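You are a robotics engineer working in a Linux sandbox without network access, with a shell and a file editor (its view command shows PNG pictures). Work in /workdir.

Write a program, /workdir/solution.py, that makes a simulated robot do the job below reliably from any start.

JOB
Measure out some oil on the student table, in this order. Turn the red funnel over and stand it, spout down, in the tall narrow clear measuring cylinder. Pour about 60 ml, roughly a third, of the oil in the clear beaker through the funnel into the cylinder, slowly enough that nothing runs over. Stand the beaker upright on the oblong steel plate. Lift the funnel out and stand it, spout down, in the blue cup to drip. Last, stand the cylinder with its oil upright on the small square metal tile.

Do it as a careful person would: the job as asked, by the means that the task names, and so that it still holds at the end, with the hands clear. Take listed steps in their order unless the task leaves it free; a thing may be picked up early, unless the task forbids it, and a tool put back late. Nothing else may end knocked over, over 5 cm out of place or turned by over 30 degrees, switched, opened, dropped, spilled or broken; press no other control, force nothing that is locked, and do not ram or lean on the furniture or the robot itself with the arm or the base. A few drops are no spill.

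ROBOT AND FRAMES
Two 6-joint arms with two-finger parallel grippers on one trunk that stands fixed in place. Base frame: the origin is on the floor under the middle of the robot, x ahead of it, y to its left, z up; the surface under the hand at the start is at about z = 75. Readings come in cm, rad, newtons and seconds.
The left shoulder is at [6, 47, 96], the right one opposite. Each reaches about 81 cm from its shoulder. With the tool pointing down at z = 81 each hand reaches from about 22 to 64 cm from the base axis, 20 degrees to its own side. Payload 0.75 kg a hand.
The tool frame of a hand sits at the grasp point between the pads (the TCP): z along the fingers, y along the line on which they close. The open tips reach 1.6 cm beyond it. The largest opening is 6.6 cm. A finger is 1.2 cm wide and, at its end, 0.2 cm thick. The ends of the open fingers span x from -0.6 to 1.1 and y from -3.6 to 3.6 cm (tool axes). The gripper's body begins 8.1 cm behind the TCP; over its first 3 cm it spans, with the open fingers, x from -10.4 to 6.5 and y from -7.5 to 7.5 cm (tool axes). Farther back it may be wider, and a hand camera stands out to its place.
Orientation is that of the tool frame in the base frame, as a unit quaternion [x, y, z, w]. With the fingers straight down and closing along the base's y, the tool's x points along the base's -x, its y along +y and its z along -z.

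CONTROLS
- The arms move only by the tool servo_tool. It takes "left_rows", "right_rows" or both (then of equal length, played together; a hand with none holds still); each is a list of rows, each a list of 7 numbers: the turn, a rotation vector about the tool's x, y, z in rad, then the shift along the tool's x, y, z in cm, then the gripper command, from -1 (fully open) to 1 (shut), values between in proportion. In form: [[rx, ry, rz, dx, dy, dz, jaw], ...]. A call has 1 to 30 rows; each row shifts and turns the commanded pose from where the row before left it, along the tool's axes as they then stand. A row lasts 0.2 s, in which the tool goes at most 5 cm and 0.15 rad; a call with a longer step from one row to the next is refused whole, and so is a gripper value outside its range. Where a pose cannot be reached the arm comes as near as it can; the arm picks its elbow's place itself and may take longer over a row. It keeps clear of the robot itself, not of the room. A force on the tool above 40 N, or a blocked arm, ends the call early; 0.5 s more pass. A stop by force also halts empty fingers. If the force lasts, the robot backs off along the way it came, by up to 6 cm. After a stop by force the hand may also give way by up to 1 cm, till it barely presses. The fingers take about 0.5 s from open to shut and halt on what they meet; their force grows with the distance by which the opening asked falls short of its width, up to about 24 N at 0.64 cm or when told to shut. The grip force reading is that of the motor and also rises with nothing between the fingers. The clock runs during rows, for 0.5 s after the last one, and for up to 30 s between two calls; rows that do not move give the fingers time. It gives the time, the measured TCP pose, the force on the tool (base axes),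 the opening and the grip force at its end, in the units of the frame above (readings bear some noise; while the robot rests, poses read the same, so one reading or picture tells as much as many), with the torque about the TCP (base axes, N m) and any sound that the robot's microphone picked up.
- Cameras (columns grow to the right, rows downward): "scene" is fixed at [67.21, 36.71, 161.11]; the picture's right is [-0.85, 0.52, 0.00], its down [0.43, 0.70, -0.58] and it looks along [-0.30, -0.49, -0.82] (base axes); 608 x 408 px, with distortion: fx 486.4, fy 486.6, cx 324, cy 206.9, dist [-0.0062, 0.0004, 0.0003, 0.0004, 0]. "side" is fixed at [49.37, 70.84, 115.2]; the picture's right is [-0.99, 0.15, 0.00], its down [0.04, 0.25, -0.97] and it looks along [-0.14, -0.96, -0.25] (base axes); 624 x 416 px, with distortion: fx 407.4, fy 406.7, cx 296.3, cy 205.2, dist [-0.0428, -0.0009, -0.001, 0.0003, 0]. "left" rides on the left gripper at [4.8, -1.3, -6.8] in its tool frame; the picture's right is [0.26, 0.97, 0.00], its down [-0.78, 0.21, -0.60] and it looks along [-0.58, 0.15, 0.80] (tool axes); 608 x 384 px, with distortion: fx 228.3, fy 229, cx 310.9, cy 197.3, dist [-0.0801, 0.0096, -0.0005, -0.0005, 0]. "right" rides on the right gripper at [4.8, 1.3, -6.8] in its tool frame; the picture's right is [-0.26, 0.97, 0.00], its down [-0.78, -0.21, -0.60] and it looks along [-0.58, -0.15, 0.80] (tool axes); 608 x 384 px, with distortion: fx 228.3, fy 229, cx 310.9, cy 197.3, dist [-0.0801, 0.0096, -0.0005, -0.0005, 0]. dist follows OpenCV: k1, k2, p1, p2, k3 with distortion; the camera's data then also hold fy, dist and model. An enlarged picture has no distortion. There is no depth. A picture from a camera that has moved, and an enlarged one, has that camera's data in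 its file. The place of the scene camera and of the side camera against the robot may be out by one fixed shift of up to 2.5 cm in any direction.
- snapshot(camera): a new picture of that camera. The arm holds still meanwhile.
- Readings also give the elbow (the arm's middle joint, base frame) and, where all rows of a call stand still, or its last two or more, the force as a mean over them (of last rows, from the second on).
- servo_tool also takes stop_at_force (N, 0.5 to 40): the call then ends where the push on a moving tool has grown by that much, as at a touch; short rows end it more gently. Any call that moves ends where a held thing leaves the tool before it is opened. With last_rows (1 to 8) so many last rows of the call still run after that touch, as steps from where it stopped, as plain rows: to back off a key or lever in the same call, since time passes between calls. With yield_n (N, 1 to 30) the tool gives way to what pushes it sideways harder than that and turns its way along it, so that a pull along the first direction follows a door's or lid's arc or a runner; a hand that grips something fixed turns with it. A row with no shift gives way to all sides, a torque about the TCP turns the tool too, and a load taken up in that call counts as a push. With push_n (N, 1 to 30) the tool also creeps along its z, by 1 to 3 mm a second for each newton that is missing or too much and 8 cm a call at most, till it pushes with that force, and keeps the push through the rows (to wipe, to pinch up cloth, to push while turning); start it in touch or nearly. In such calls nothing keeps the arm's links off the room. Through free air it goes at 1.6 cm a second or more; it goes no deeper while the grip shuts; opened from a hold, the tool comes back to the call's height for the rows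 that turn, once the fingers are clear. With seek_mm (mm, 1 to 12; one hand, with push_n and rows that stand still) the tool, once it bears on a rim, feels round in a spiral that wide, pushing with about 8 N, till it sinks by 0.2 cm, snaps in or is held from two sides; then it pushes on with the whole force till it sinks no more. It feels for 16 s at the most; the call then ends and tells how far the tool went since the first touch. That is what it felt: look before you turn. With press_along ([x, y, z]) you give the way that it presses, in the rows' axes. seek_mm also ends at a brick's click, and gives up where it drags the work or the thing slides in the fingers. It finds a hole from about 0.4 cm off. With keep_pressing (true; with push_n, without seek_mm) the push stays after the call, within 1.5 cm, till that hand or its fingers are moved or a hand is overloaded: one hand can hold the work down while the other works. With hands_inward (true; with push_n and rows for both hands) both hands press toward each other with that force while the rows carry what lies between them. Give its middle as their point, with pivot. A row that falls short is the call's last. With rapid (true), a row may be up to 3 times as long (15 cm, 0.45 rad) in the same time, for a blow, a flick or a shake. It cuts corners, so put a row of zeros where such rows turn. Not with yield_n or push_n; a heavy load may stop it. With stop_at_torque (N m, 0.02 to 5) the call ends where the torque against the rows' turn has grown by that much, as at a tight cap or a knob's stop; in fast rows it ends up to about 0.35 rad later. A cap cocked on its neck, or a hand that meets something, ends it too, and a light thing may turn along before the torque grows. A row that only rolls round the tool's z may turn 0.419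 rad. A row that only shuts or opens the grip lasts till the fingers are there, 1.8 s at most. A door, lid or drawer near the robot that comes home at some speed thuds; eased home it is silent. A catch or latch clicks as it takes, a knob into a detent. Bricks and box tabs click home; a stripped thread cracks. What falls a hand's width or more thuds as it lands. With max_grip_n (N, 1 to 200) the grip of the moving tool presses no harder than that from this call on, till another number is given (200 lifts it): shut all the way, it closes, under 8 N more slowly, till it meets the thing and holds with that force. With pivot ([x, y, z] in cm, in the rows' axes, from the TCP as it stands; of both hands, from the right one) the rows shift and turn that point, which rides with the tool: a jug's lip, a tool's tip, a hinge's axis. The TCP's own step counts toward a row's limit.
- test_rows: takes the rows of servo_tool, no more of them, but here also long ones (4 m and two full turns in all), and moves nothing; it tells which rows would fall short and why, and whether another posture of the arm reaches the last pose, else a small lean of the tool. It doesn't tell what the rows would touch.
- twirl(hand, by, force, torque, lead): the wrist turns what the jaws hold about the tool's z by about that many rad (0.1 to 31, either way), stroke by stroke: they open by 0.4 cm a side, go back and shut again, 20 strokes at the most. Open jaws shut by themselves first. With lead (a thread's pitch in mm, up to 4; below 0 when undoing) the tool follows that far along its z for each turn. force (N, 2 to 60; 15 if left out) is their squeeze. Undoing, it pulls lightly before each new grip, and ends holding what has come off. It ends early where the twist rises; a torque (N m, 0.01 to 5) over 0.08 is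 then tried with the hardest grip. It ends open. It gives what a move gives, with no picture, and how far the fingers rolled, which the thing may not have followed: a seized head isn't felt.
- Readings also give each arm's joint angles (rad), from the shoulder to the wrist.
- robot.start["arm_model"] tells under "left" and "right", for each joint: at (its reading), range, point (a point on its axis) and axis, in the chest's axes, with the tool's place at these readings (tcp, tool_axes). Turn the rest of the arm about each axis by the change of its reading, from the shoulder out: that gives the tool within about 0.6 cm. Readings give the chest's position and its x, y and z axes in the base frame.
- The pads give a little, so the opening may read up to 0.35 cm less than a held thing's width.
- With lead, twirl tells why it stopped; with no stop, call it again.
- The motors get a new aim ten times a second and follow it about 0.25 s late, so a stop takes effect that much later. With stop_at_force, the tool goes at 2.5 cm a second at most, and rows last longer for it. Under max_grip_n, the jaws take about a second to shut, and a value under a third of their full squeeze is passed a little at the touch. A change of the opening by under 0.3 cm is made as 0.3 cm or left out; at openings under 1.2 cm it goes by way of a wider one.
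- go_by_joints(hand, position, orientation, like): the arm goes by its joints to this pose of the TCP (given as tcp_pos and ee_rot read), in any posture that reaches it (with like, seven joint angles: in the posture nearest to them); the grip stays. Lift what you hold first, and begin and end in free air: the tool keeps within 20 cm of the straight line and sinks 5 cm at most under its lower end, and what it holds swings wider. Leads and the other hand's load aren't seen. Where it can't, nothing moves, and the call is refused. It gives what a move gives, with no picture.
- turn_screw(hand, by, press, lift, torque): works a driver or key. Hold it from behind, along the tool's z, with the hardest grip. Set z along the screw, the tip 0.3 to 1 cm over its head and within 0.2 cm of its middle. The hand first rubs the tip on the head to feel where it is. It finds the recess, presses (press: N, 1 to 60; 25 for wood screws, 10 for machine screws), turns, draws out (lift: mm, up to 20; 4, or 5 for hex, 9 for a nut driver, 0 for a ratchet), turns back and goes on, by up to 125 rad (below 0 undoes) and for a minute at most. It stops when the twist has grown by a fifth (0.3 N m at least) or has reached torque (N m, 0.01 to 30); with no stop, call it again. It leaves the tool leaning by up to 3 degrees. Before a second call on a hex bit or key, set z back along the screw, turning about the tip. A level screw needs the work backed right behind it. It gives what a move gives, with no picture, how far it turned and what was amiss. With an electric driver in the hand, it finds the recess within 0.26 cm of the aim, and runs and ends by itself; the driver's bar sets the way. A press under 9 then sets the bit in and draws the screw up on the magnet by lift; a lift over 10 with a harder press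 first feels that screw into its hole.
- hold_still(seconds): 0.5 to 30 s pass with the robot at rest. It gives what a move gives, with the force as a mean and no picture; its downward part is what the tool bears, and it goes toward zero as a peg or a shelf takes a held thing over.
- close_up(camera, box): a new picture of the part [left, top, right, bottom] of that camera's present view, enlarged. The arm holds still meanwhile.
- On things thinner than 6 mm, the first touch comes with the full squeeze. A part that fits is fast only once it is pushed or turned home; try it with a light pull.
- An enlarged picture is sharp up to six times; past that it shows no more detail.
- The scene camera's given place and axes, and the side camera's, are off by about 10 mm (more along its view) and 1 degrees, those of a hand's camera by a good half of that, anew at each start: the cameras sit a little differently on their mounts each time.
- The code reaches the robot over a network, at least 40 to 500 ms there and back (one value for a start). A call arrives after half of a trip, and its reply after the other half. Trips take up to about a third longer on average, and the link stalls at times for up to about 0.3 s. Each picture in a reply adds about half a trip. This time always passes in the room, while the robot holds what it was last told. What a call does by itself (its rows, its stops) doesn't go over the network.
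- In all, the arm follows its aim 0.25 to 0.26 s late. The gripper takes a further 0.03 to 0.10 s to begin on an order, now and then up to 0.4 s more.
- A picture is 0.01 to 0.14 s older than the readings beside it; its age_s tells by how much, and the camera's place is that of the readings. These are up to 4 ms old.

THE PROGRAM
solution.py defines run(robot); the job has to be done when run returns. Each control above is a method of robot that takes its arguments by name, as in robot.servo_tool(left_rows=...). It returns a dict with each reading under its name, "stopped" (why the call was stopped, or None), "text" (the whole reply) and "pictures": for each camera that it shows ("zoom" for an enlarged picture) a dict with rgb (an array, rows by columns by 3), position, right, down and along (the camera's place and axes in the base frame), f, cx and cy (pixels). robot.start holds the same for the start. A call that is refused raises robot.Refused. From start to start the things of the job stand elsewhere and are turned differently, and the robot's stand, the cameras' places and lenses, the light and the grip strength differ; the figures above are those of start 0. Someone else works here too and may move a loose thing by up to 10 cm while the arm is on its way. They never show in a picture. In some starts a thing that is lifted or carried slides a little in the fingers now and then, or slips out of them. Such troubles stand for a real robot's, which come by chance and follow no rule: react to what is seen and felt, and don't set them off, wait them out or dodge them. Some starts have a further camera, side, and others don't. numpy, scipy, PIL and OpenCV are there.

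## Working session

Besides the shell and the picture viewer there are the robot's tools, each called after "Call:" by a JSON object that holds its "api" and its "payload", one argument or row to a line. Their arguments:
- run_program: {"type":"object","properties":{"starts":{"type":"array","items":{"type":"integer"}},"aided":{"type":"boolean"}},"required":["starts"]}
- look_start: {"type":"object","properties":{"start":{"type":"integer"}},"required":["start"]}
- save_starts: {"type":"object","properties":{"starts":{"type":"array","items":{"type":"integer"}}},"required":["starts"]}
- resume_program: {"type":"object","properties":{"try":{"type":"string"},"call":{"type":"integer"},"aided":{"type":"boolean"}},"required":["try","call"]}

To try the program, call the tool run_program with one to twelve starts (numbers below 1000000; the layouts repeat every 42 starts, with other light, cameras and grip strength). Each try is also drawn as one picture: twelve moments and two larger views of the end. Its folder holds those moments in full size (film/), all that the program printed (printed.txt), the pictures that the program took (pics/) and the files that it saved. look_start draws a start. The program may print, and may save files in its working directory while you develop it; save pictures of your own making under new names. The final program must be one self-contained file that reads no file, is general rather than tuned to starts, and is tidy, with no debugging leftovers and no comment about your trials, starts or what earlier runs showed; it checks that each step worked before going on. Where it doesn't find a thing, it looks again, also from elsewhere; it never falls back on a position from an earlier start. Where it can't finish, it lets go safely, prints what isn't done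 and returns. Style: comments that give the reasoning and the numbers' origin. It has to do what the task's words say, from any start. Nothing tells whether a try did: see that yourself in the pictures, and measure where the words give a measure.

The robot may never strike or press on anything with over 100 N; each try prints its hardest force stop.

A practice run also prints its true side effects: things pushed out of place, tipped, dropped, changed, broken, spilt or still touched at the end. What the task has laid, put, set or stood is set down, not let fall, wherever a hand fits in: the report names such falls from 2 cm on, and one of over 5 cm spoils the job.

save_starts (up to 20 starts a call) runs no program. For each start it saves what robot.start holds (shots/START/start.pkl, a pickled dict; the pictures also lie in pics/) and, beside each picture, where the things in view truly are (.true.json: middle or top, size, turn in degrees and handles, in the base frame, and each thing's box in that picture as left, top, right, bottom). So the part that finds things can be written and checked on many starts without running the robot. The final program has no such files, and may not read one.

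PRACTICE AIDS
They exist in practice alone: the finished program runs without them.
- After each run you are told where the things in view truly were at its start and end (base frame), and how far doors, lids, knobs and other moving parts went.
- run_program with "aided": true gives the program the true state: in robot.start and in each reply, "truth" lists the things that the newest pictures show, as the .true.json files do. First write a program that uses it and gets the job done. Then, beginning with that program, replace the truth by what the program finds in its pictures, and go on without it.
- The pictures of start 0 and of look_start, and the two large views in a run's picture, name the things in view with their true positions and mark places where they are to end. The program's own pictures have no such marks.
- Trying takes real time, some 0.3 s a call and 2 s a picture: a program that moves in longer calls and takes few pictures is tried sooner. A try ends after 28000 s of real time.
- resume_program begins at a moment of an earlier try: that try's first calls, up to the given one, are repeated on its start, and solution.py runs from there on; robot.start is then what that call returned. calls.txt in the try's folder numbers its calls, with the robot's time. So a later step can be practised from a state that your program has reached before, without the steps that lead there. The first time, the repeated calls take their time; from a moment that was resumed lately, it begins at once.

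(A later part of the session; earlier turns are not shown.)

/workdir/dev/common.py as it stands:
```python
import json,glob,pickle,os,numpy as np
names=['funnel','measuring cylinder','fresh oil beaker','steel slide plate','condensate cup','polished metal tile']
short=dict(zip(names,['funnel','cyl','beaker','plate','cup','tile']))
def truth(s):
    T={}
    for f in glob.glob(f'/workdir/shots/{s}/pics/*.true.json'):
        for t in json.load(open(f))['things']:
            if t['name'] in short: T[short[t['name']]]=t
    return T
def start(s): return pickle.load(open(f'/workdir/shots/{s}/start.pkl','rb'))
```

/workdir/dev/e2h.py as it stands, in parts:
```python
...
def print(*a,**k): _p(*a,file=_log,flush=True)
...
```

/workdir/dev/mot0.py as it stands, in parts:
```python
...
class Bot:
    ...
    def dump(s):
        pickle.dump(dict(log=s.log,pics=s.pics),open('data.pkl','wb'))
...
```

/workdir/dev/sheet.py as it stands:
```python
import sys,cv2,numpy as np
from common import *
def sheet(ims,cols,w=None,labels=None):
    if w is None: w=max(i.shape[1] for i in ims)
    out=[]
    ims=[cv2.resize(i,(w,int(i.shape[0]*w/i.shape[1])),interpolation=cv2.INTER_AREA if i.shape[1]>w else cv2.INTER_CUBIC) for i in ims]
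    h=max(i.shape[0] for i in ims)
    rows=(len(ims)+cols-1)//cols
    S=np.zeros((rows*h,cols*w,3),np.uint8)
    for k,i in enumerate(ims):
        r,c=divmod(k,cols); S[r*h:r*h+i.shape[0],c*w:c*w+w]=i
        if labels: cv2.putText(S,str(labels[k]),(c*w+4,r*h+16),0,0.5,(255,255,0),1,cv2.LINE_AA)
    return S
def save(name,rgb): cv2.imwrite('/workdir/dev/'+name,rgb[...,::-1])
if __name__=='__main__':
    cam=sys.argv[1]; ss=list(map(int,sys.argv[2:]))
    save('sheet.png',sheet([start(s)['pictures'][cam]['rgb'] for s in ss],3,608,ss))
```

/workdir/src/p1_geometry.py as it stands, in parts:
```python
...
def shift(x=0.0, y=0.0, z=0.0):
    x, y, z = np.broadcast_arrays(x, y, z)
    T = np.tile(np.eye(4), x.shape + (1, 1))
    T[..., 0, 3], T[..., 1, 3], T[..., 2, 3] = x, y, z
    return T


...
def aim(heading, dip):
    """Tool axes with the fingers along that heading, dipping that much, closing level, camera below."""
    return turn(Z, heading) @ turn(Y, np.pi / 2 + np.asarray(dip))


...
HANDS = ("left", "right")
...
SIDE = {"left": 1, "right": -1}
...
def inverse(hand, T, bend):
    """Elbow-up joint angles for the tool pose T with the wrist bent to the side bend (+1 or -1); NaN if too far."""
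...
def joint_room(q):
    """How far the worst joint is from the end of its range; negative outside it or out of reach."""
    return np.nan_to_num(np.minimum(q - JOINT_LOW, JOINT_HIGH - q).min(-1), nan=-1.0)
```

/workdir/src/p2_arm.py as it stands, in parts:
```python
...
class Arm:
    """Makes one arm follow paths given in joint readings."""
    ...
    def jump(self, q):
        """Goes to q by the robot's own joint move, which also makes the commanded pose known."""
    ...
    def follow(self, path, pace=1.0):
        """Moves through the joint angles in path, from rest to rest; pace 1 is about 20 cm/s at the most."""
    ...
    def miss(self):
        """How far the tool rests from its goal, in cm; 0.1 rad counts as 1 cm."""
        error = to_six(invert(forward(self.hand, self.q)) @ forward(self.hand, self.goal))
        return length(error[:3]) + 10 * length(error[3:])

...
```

```bash
cd /workdir/dev; cat ../runs/012_start16/log.txt; python3 - <<'E'
from sheet import *
ims=[]
for s in (16,21,23):
    o,t,st=pickle.load(open(f'/workdir/runs/012_start{s}/data.pkl','rb')); ims+=[e[3]['rgb'] for e in o[2:]]
save('s1.png',sheet(ims,4,490))
E
```

```text
left [ 0.888 -0.192  1.727 -0.065  1.449  0.39 ] 0.0 [0. 0. 0. 0. 0. 0.]
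left [ 0.763 -0.546  2.154 -0.092  0.868  0.148] 0.25620870067972834 [  1.   0.   0. -13.  -1.   7.]
right [ 0.888 -0.192  1.727 -0.065  1.449  0.39 ] 0.0 [0. 0. 0. 0. 0. 0.]
right [ 0.763 -0.546  2.154 -0.092  0.868  0.148] 0.21199452192174523 [ 1.  7. -7. -7.  6.  4.]
['stopped', 'text', 'taken', 'truth', 'pictures']
{'position': array([ 23.1 , -29.68, 110.4 ]), 'right': array([-0.4229,  0.8929,  0.1543]), 'down': array([ 0.3123, -0.0162,  0.9498]), 'along': array([ 0.8506,  0.4499, -0.272 ]), 'f': 228.3, 'cx': 310.9, 'cy': 197.3, 'fy': 229.0, 'dist': array([-0.0801,  0.0096, -0.0005, -0.0005,  0.    ]), 'model': 'radial', 'age_s': 0.024}
```

View /workdir/dev/s1.png

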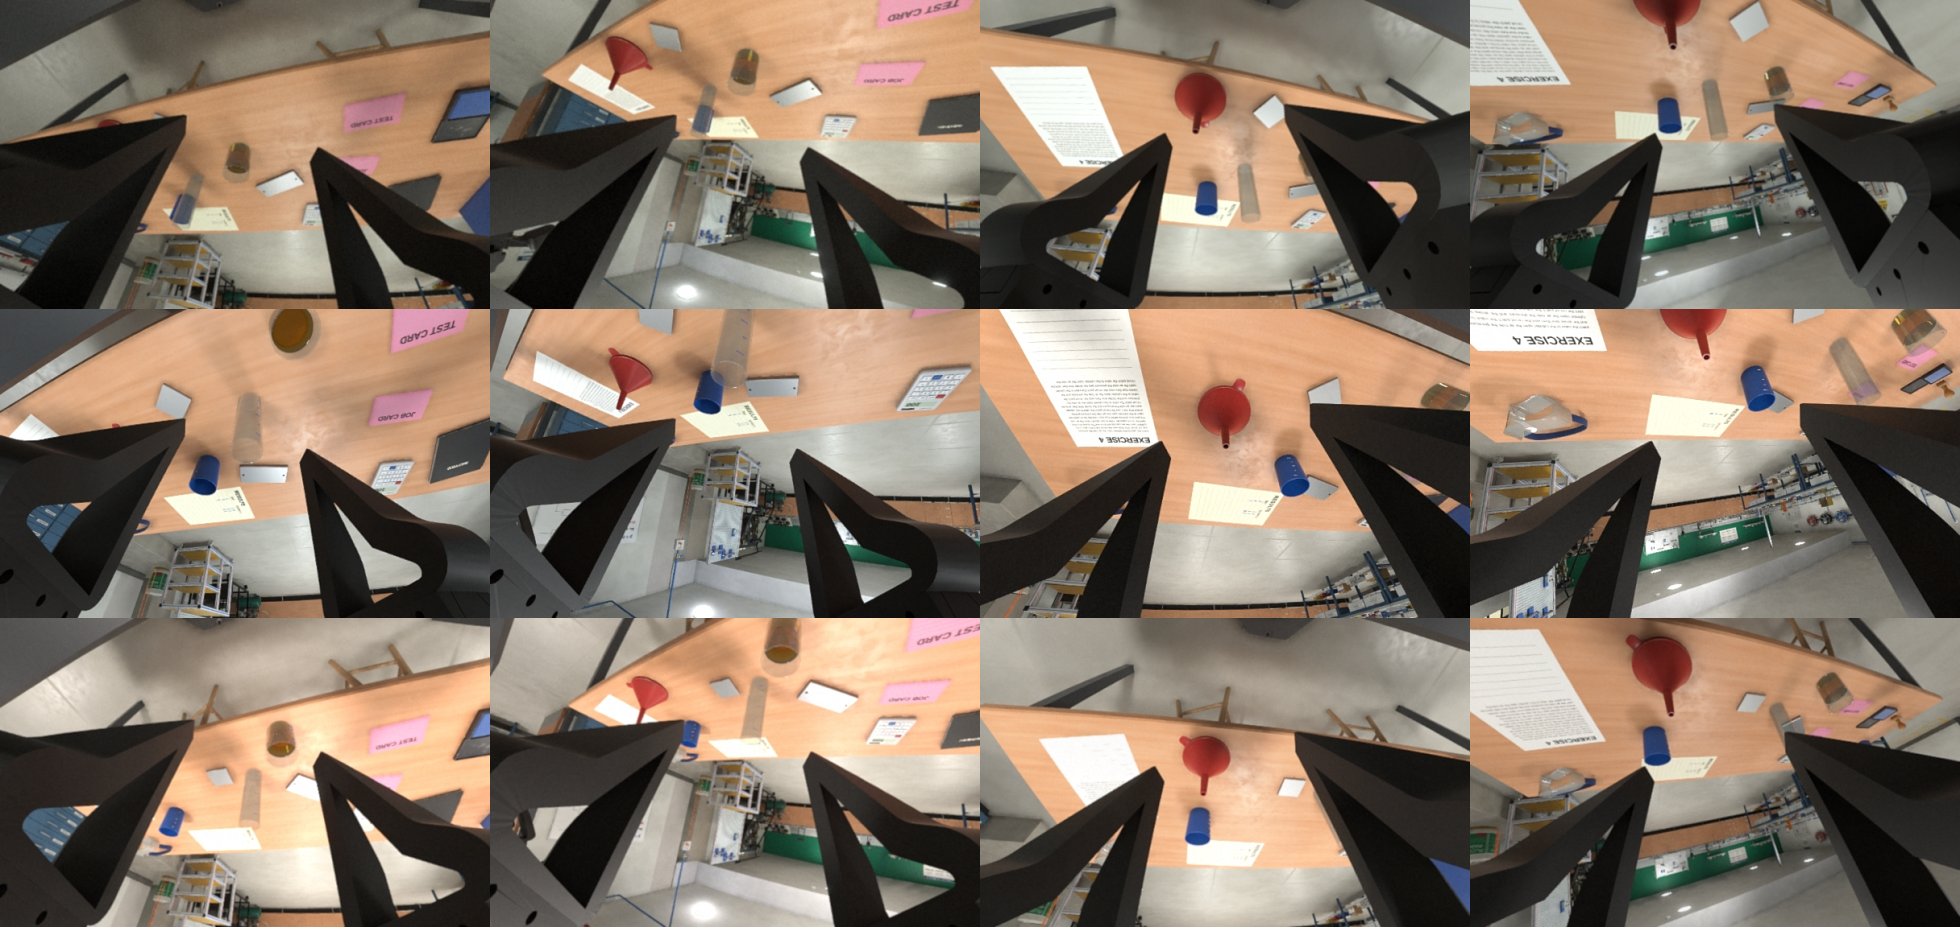

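```bash
cd /workdir/src; cat > ../dev/survey0.py <<'E'

import pickle
def run(robot):
    arms={h:Arm(robot,h) for h in HANDS}; out=[]; log=open('log.txt','w')
    tr={t['name']:t for t in robot.start.get('truth',[])}
    for h in HANDS: out.append((h,arms[h].q.copy(),6.6,robot.start['pictures'][h]))
    for h in HANDS:
        a=arms[h]; s=SIDE[h]
        for k,(p,az,dip) in enumerate([((27,12,112),-0.1,1.15),((48,27,110),-1.25,1.1),((33,28,111),-0.7,0.92)]):
            q=inverse(h,shift(p[0],s*p[1],p[2])@aim(s*az,dip),1)
            if k==0: a.jump(q)
            else: a.follow(q[None])
            print(h,q.round(3),a.miss(),((a.q-a.goal)*1000).round(),file=log)
            r=robot.snapshot(camera=h); out.append((h,a.q.copy(),a.opening,r['pictures'][h]))
            for t in r.get('truth',[]): tr.setdefault(t['name'],t)
    pickle.dump((out,tr,{k:v for k,v in robot.start.items() if k not in('pictures',)}),open('data.pkl','wb'))
E
cat p1_geometry.py p2_arm.py ../dev/survey0.py > ../solution.py; cd ..; python3 - <<'E'
from solution import *
for p,az,dip in [((27,12,112),-0.1,1.15),((48,27,110),-1.25,1.1),((33,28,111),-0.7,0.92)]:
    q=inverse('left',shift(*p)@aim(az,dip),1); print(q.round(2),joint_room(q))
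E
```

```text
[ 1.21  0.03  1.39 -0.38  1.53  1.09] 0.32448193394707037
[ 0.28  0.17  1.29  0.39  1.41 -0.98] 0.44021969137858963
[ 0.56 -0.49  2.01  0.1   0.98 -0.16] 0.8685728411618834
```

Call:
{"api": "run_program", "payload": {
  "starts": [100,101,102,103,104,105,106,107,108,109,110,111],
  "aided": true
}}

```text
start 100: the program ran to its end; ended at 24 s after 12 calls; force stops 0; side effects: none; picture: runs/013_start100/film.png
truly, at the start (base frame, cm): funnel middle [42.9, -23.9, 81.2], turned 14.0 degrees; measuring cylinder middle [62.3, -8.4, 83.5], turned -168.0 degrees; fresh oil beaker middle [53.5, 9.0, 79.5], turned -92.0 degrees; steel slide plate middle [69.2, 17.7, 75.6], turned 114.0 degrees; condensate cup middle [73.7, -18.5, 79.5], turned 61.0 degrees; polished metal tile middle [41.9, -7.4, 75.4], turned 56.0 degrees
truly, at the end (base frame, cm): funnel middle [42.9, -23.9, 81.2], turned 14.0 degrees; measuring cylinder middle [62.3, -8.4, 83.5], turned -168.0 degrees; valve stand middle [784.2, -223.7, 115.4], turned -90.0 degrees; fresh oil beaker middle [53.5, 9.0, 79.5], turned -92.0 degrees; steel slide plate middle [69.2, 17.7, 75.6], turned 114.0 degrees; condensate cup middle [73.7, -18.5, 79.5], turned 61.0 degrees; polished metal tile middle [41.9, -7.4, 75.4], turned 56.0 degrees; index card middle [48.0, 42.0, 75.1], turned -86.0 degrees

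start 101: the program ran to its end; ended at 26 s after 12 calls; force stops 0; side effects: none; picture: runs/013_start101/film.png
truly, at the start (base frame, cm): funnel middle [34.5, -6.6, 81.2], turned 94.0 degrees; measuring cylinder middle [43.3, 7.8, 83.5], turned -107.0 degrees; fresh oil beaker middle [48.4, 31.8, 79.5], turned -126.0 degrees; steel slide plate middle [65.8, 23.8, 75.6], turned 109.0 degrees; condensate cup middle [49.8, -10.7, 79.5], turned -174.0 degrees; polished metal tile middle [30.0, 16.5, 75.4], turned 175.0 degrees
truly, at the end (base frame, cm): funnel middle [34.5, -6.6, 81.2], turned 94.0 degrees; measuring cylinder middle [43.3, 7.8, 83.5], turned -107.0 degrees; valve stand middle [774.3, -203.5, 115.4], turned -90.0 degrees; fresh oil beaker middle [48.4, 31.8, 79.5], turned -126.0 degrees; steel slide plate middle [65.8, 23.8, 75.6], turned 109.0 degrees; condensate cup middle [49.8, -10.7, 79.5], turned -174.0 degrees; polished metal tile middle [30.0, 16.5, 75.4], turned 175.0 degrees; exercise sheet middle [45.0, -36.0, 75.0], its own corners [[28.8, -27.7, 75.0], [31.8, -48.5, 75.0], [61.2, -44.3, 75.0], [58.2, -23.5, 75.0]], 100% lying open

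start 102: the program ran to its end; ended at 23 s after 12 calls; force stops 0; side effects: none; picture: runs/013_start102/film.png
truly, at the start (base frame, cm): funnel middle [35.8, -13.4, 81.2], turned -64.0 degrees; measuring cylinder middle [53.2, -0.2, 83.5], turned -106.0 degrees; fresh oil beaker middle [39.4, 11.7, 79.5], turned 3.0 degrees; steel slide plate middle [48.2, 25.6, 75.6], turned 38.0 degrees; condensate cup middle [64.3, -12.6, 79.5], turned -49.0 degrees; polished metal tile middle [29.7, 12.1, 75.4], turned -145.0 degrees
truly, at the end (base frame, cm): funnel middle [35.8, -13.4, 81.2], turned -64.0 degrees; measuring cylinder middle [53.2, -0.2, 83.5], turned -106.0 degrees; valve stand middle [774.3, -218.5, 115.4], turned -90.0 degrees; fresh oil beaker middle [39.4, 11.7, 79.5], turned 3.0 degrees; steel slide plate middle [48.2, 25.6, 75.6], turned 38.0 degrees; condensate cup middle [64.3, -12.6, 79.5], turned -49.0 degrees; polished metal tile middle [29.7, 12.1, 75.4], turned -145.0 degrees; index card middle [38.0, 47.0, 75.1], turned -86.0 degrees; exercise sheet middle [45.0, -51.0, 75.0], its own corners [[28.8, -42.7, 75.0], [31.8, -63.5, 75.0], [61.2, -59.3, 75.0], [58.2, -38.5, 75.0]], 100% lying open

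start 103: the program ran to its end; ended at 26 s after 12 calls; force stops 0; side effects: none; picture: runs/013_start103/film.png
truly, at the start (base frame, cm): funnel middle [36.0, -14.0, 81.2], turned 173.0 degrees; measuring cylinder middle [45.6, -2.4, 83.5], turned -106.0 degrees; fresh oil beaker middle [29.7, 13.4, 79.5], turned -6.0 degrees; steel slide plate middle [52.9, 28.4, 75.6], turned 5.0 degrees; condensate cup middle [53.5, -12.9, 79.5], turned -129.0 degrees; polished metal tile middle [30.1, 3.5, 75.4], turned -98.0 degrees
truly, at the end (base frame, cm): funnel middle [36.0, -14.0, 81.2], turned 173.0 degrees; measuring cylinder middle [45.6, -2.4, 83.5], turned -106.0 degrees; valve stand middle [764.3, -213.5, 115.4], turned -90.0 degrees; fresh oil beaker middle [29.7, 13.4, 79.5], turned -6.0 degrees; steel slide plate middle [52.9, 28.4, 75.6], turned 5.0 degrees; condensate cup middle [53.5, -12.9, 79.5], turned -129.0 degrees; polished metal tile middle [30.1, 3.5, 75.4], turned -98.0 degrees; exercise sheet middle [35.0, -46.0, 75.0], its own corners [[18.8, -37.7, 75.0], [21.8, -58.5, 75.0], [51.2, -54.3, 75.0], [48.2, -33.5, 75.0]], 100% lying open; index card middle [28.0, 52.0, 75.1], turned -86.0 degrees; index card middle [45.0, 50.0, 75.1], turned -96.0 degrees

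start 104: the program ran to its end; ended at 23 s after 12 calls; force stops 0; side effects: none; picture: runs/013_start104/film.png
truly, at the start (base frame, cm): funnel middle [35.9, -9.0, 81.2], turned 25.0 degrees; measuring cylinder middle [56.9, 6.8, 83.5], turned -101.0 degrees; fresh oil beaker middle [29.9, 23.3, 79.5], turned 96.0 degrees; steel slide plate middle [56.4, 30.4, 75.6], turned 60.0 degrees; condensate cup middle [51.3, -10.4, 79.5], turned 91.0 degrees; polished metal tile middle [42.1, 17.1, 75.4], turned -61.0 degrees
truly, at the end (base frame, cm): funnel middle [35.9, -9.0, 81.2], turned 25.0 degrees; measuring cylinder middle [56.9, 6.8, 83.5], turned -101.0 degrees; valve stand middle [769.3, -213.5, 115.4], turned -90.0 degrees; fresh oil beaker middle [29.9, 23.3, 79.5], turned 96.0 degrees; steel slide plate middle [56.4, 30.4, 75.6], turned 60.0 degrees; condensate cup middle [51.3, -10.4, 79.5], turned 91.0 degrees; polished metal tile middle [42.1, 17.1, 75.4], turned -61.0 degrees; exercise sheet middle [40.0, -46.0, 75.0], its own corners [[23.8, -37.7, 75.0], [26.8, -58.5, 75.0], [56.2, -54.3, 75.0], [53.2, -33.5, 75.0]], 100% lying open; index card middle [33.0, 52.0, 75.1], turned -86.0 degrees

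start 105: the program ran to its end; ended at 23 s after 12 calls; force stops 0; side effects: none; picture: runs/013_start105/film.png
truly, at the start (base frame, cm): funnel middle [40.5, -18.9, 81.2], turned 163.0 degrees; measuring cylinder middle [39.3, 17.4, 83.5], turned -150.0 degrees; fresh oil beaker middle [27.8, 27.9, 79.5], turned -119.0 degrees; steel slide plate middle [61.9, 14.5, 75.6], turned 73.0 degrees; condensate cup middle [53.7, 0.3, 79.5], turned -75.0 degrees; polished metal tile middle [34.2, 1.2, 75.4], turned -51.0 degrees
truly, at the end (base frame, cm): funnel middle [40.5, -18.9, 81.2], turned 163.0 degrees; measuring cylinder middle [39.3, 17.4, 83.5], turned -150.0 degrees; valve stand middle [769.3, -213.5, 115.4], turned -90.0 degrees; fresh oil beaker middle [27.8, 27.9, 79.5], turned -119.0 degrees; steel slide plate middle [61.9, 14.5, 75.6], turned 73.0 degrees; condensate cup middle [53.7, 0.3, 79.5], turned -75.0 degrees; polished metal tile middle [34.2, 1.2, 75.4], turned -51.0 degrees; exercise sheet middle [40.0, -46.0, 75.0], its own corners [[23.8, -37.7, 75.0], [26.8, -58.5, 75.0], [56.2, -54.3, 75.0], [53.2, -33.5, 75.0]], 100% lying open; index card middle [33.0, 52.0, 75.1], turned -86.0 degrees

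start 106: the program ran to its end; ended at 26 s after 12 calls; force stops 0; side effects: none; picture: runs/013_start106/film.png
truly, at the start (base frame, cm): funnel middle [34.2, -9.2, 81.2], turned 96.0 degrees; measuring cylinder middle [38.5, 11.3, 83.5], turned 168.0 degrees; fresh oil beaker middle [31.7, 25.3, 79.5], turned 127.0 degrees; steel slide plate middle [61.3, 28.8, 75.6], turned 58.0 degrees; condensate cup middle [54.9, 5.5, 79.5], turned -41.0 degrees; polished metal tile middle [28.7, 15.8, 75.4], turned 175.0 degrees
truly, at the end (base frame, cm): funnel middle [34.2, -9.2, 81.2], turned 96.0 degrees; measuring cylinder middle [38.5, 11.3, 83.5], turned 168.0 degrees; valve stand middle [769.2, -208.7, 115.4], turned -90.0 degrees; fresh oil beaker middle [31.7, 25.3, 79.5], turned 127.0 degrees; steel slide plate middle [61.3, 28.8, 75.6], turned 58.0 degrees; condensate cup middle [54.9, 5.5, 79.5], turned -41.0 degrees; polished metal tile middle [28.7, 15.8, 75.4], turned 175.0 degrees; exercise sheet middle [40.0, -41.0, 75.0], its own corners [[23.8, -32.7, 75.0], [26.7, -53.5, 75.0], [56.2, -49.3, 75.0], [53.2, -28.5, 75.0]], 100% lying open

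start 107: the program ran to its end; ended at 28 s after 12 calls; force stops 0; side effects: none; picture: runs/013_start107/film.png
truly, at the start (base frame, cm): funnel middle [47.7, -24.9, 81.2], turned -128.0 degrees; measuring cylinder middle [57.2, 10.1, 83.5], turned -134.0 degrees; fresh oil beaker middle [45.4, 20.1, 79.5], turned -144.0 degrees; steel slide plate middle [66.7, 25.7, 75.6], turned 50.0 degrees; condensate cup middle [70.0, -25.2, 79.5], turned -147.0 degrees; polished metal tile middle [55.8, 0.1, 75.4], turned 179.0 degrees
truly, at the end (base frame, cm): funnel middle [47.7, -24.9, 81.2], turned -128.0 degrees; measuring cylinder middle [57.2, 10.1, 83.5], turned -134.0 degrees; valve stand middle [789.2, -218.7, 115.4], turned -90.0 degrees; fresh oil beaker middle [45.4, 20.1, 79.5], turned -144.0 degrees; steel slide plate middle [66.7, 25.7, 75.6], turned 50.0 degrees; condensate cup middle [70.0, -25.2, 79.5], turned -147.0 degrees; polished metal tile middle [55.8, 0.1, 75.4], turned 179.0 degrees

start 108: the program ran to its end; ended at 28 s after 12 calls; force stops 0; side effects: none; picture: runs/013_start108/film.png
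truly, at the start (base frame, cm): funnel middle [36.7, -15.1, 81.2], turned 170.0 degrees; measuring cylinder middle [40.3, 0.8, 83.5], turned 72.0 degrees; fresh oil beaker middle [53.9, 16.3, 79.5], turned 152.0 degrees; steel slide plate middle [57.8, 30.6, 75.6], turned 97.0 degrees; condensate cup middle [52.6, -6.3, 79.5], turned -79.0 degrees; polished metal tile middle [25.7, 10.9, 75.4], turned -35.0 degrees
truly, at the end (base frame, cm): funnel middle [36.7, -15.1, 81.2], turned 170.0 degrees; measuring cylinder middle [40.3, 0.8, 83.5], turned 72.0 degrees; valve stand middle [769.3, -208.5, 115.4], turned -90.0 degrees; fresh oil beaker middle [53.9, 16.3, 79.5], turned 152.0 degrees; steel slide plate middle [57.8, 30.6, 75.6], turned 97.0 degrees; condensate cup middle [52.6, -6.3, 79.5], turned -79.0 degrees; polished metal tile middle [25.7, 10.9, 75.4], turned -35.0 degrees; exercise sheet middle [40.0, -41.0, 75.0], its own corners [[23.8, -32.7, 75.0], [26.8, -53.5, 75.0], [56.2, -49.3, 75.0], [53.2, -28.5, 75.0]], 100% lying open

start 109: the program ran to its end; ended at 27 s after 12 calls; force stops 0; side effects: none; picture: runs/013_start109/film.png
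truly, at the start (base frame, cm): funnel middle [37.5, -12.5, 81.2], turned 1.0 degrees; measuring cylinder middle [50.7, -9.5, 83.5], turned -163.0 degrees; fresh oil beaker middle [42.7, 23.9, 79.5], turned 44.0 degrees; steel slide plate middle [56.6, 18.6, 75.6], turned -87.0 degrees; condensate cup middle [59.8, 1.7, 79.5], turned -37.0 degrees; polished metal tile middle [33.1, 7.1, 75.4], turned -33.0 degrees
truly, at the end (base frame, cm): funnel middle [37.5, -12.5, 81.2], turned 1.0 degrees; measuring cylinder middle [50.7, -9.5, 83.5], turned -163.0 degrees; valve stand middle [774.3, -213.5, 115.4], turned -90.0 degrees; fresh oil beaker middle [42.7, 23.9, 79.5], turned 44.0 degrees; steel slide plate middle [56.6, 18.6, 75.6], turned -87.0 degrees; condensate cup middle [59.8, 1.7, 79.5], turned -37.0 degrees; polished metal tile middle [33.1, 7.1, 75.4], turned -33.0 degrees; exercise sheet middle [45.0, -46.0, 75.0], its own corners [[28.8, -37.7, 75.0], [31.8, -58.5, 75.0], [61.2, -54.3, 75.0], [58.2, -33.5, 75.0]], 100% lying open; index card middle [38.0, 52.0, 75.1], turned -86.0 degrees

start 110: the program ran to its end; ended at 24 s after 12 calls; force stops 0; side effects: none; picture: runs/013_start110/film.png
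truly, at the start (base frame, cm): funnel middle [32.5, -6.4, 81.2], turned 162.0 degrees; measuring cylinder middle [47.1, 3.3, 83.5], turned -77.0 degrees; fresh oil beaker middle [50.0, 23.7, 79.5], turned -93.0 degrees; steel slide plate middle [61.8, 37.3, 75.6], turned -169.0 degrees; condensate cup middle [60.4, 3.2, 79.5], turned -122.0 degrees; polished metal tile middle [29.8, 9.3, 75.4], turned -119.0 degrees; exercise sheet middle [45.0, -36.0, 75.0], its own corners [[28.8, -27.7, 75.0], [31.8, -48.5, 75.0], [61.2, -44.3, 75.0], [58.2, -23.5, 75.0]], 100% lying open
truly, at the end (base frame, cm): funnel middle [32.5, -6.4, 81.2], turned 162.0 degrees; measuring cylinder middle [47.1, 3.3, 83.5], turned -77.0 degrees; valve stand middle [774.3, -203.5, 115.4], turned -90.0 degrees; fresh oil beaker middle [50.0, 23.7, 79.5], turned -93.0 degrees; steel slide plate middle [61.8, 37.3, 75.6], turned -169.0 degrees; condensate cup middle [60.4, 3.2, 79.5], turned -122.0 degrees; polished metal tile middle [29.8, 9.3, 75.4], turned -119.0 degrees; exercise sheet middle [45.0, -36.0, 75.0], its own corners [[28.8, -27.7, 75.0], [31.8, -48.5, 75.0], [61.2, -44.3, 75.0], [58.2, -23.5, 75.0]], 100% lying open

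start 111: the program ran to its end; ended at 24 s after 12 calls; force stops 0; side effects: none; picture: runs/013_start111/film.png
truly, at the start (base frame, cm): funnel middle [34.8, -5.3, 81.2], turned 7.0 degrees; measuring cylinder middle [47.1, -0.4, 83.5], turned -62.0 degrees; fresh oil beaker middle [48.8, 13.0, 79.5], turned 41.0 degrees; steel slide plate middle [69.3, 30.0, 75.6], turned -86.0 degrees; condensate cup middle [64.4, 2.5, 79.5], turned -125.0 degrees; polished metal tile middle [31.0, 9.8, 75.4], turned -46.0 degrees
truly, at the end (base frame, cm): funnel middle [34.8, -5.3, 81.2], turned 7.0 degrees; measuring cylinder middle [47.1, -0.4, 83.5], turned -62.0 degrees; valve stand middle [774.3, -203.5, 115.4], turned -90.0 degrees; fresh oil beaker middle [48.8, 13.0, 79.5], turned 41.0 degrees; steel slide plate middle [69.3, 30.0, 75.6], turned -86.0 degrees; condensate cup middle [64.4, 2.5, 79.5], turned -125.0 degrees; polished metal tile middle [31.0, 9.8, 75.4], turned -46.0 degrees; exercise sheet middle [45.0, -36.0, 75.0], its own corners [[28.8, -27.7, 75.0], [31.8, -48.5, 75.0], [61.2, -44.3, 75.0], [58.2, -23.5, 75.0]], 100% lying open
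```

```bash
cd /workdir/dev; python3 - <<'E'
from sheet import *
ims=[]
for s in (101,103,104,106,108,110):
    o,t,st=pickle.load(open(f'/workdir/runs/013_start{s}/data.pkl','rb'))
    for k in (2,3,7): ims.append(o[k][3]['rgb'][:230])
save('s1.png',sheet(ims,3,608))
E
```

```text
(no output)
```

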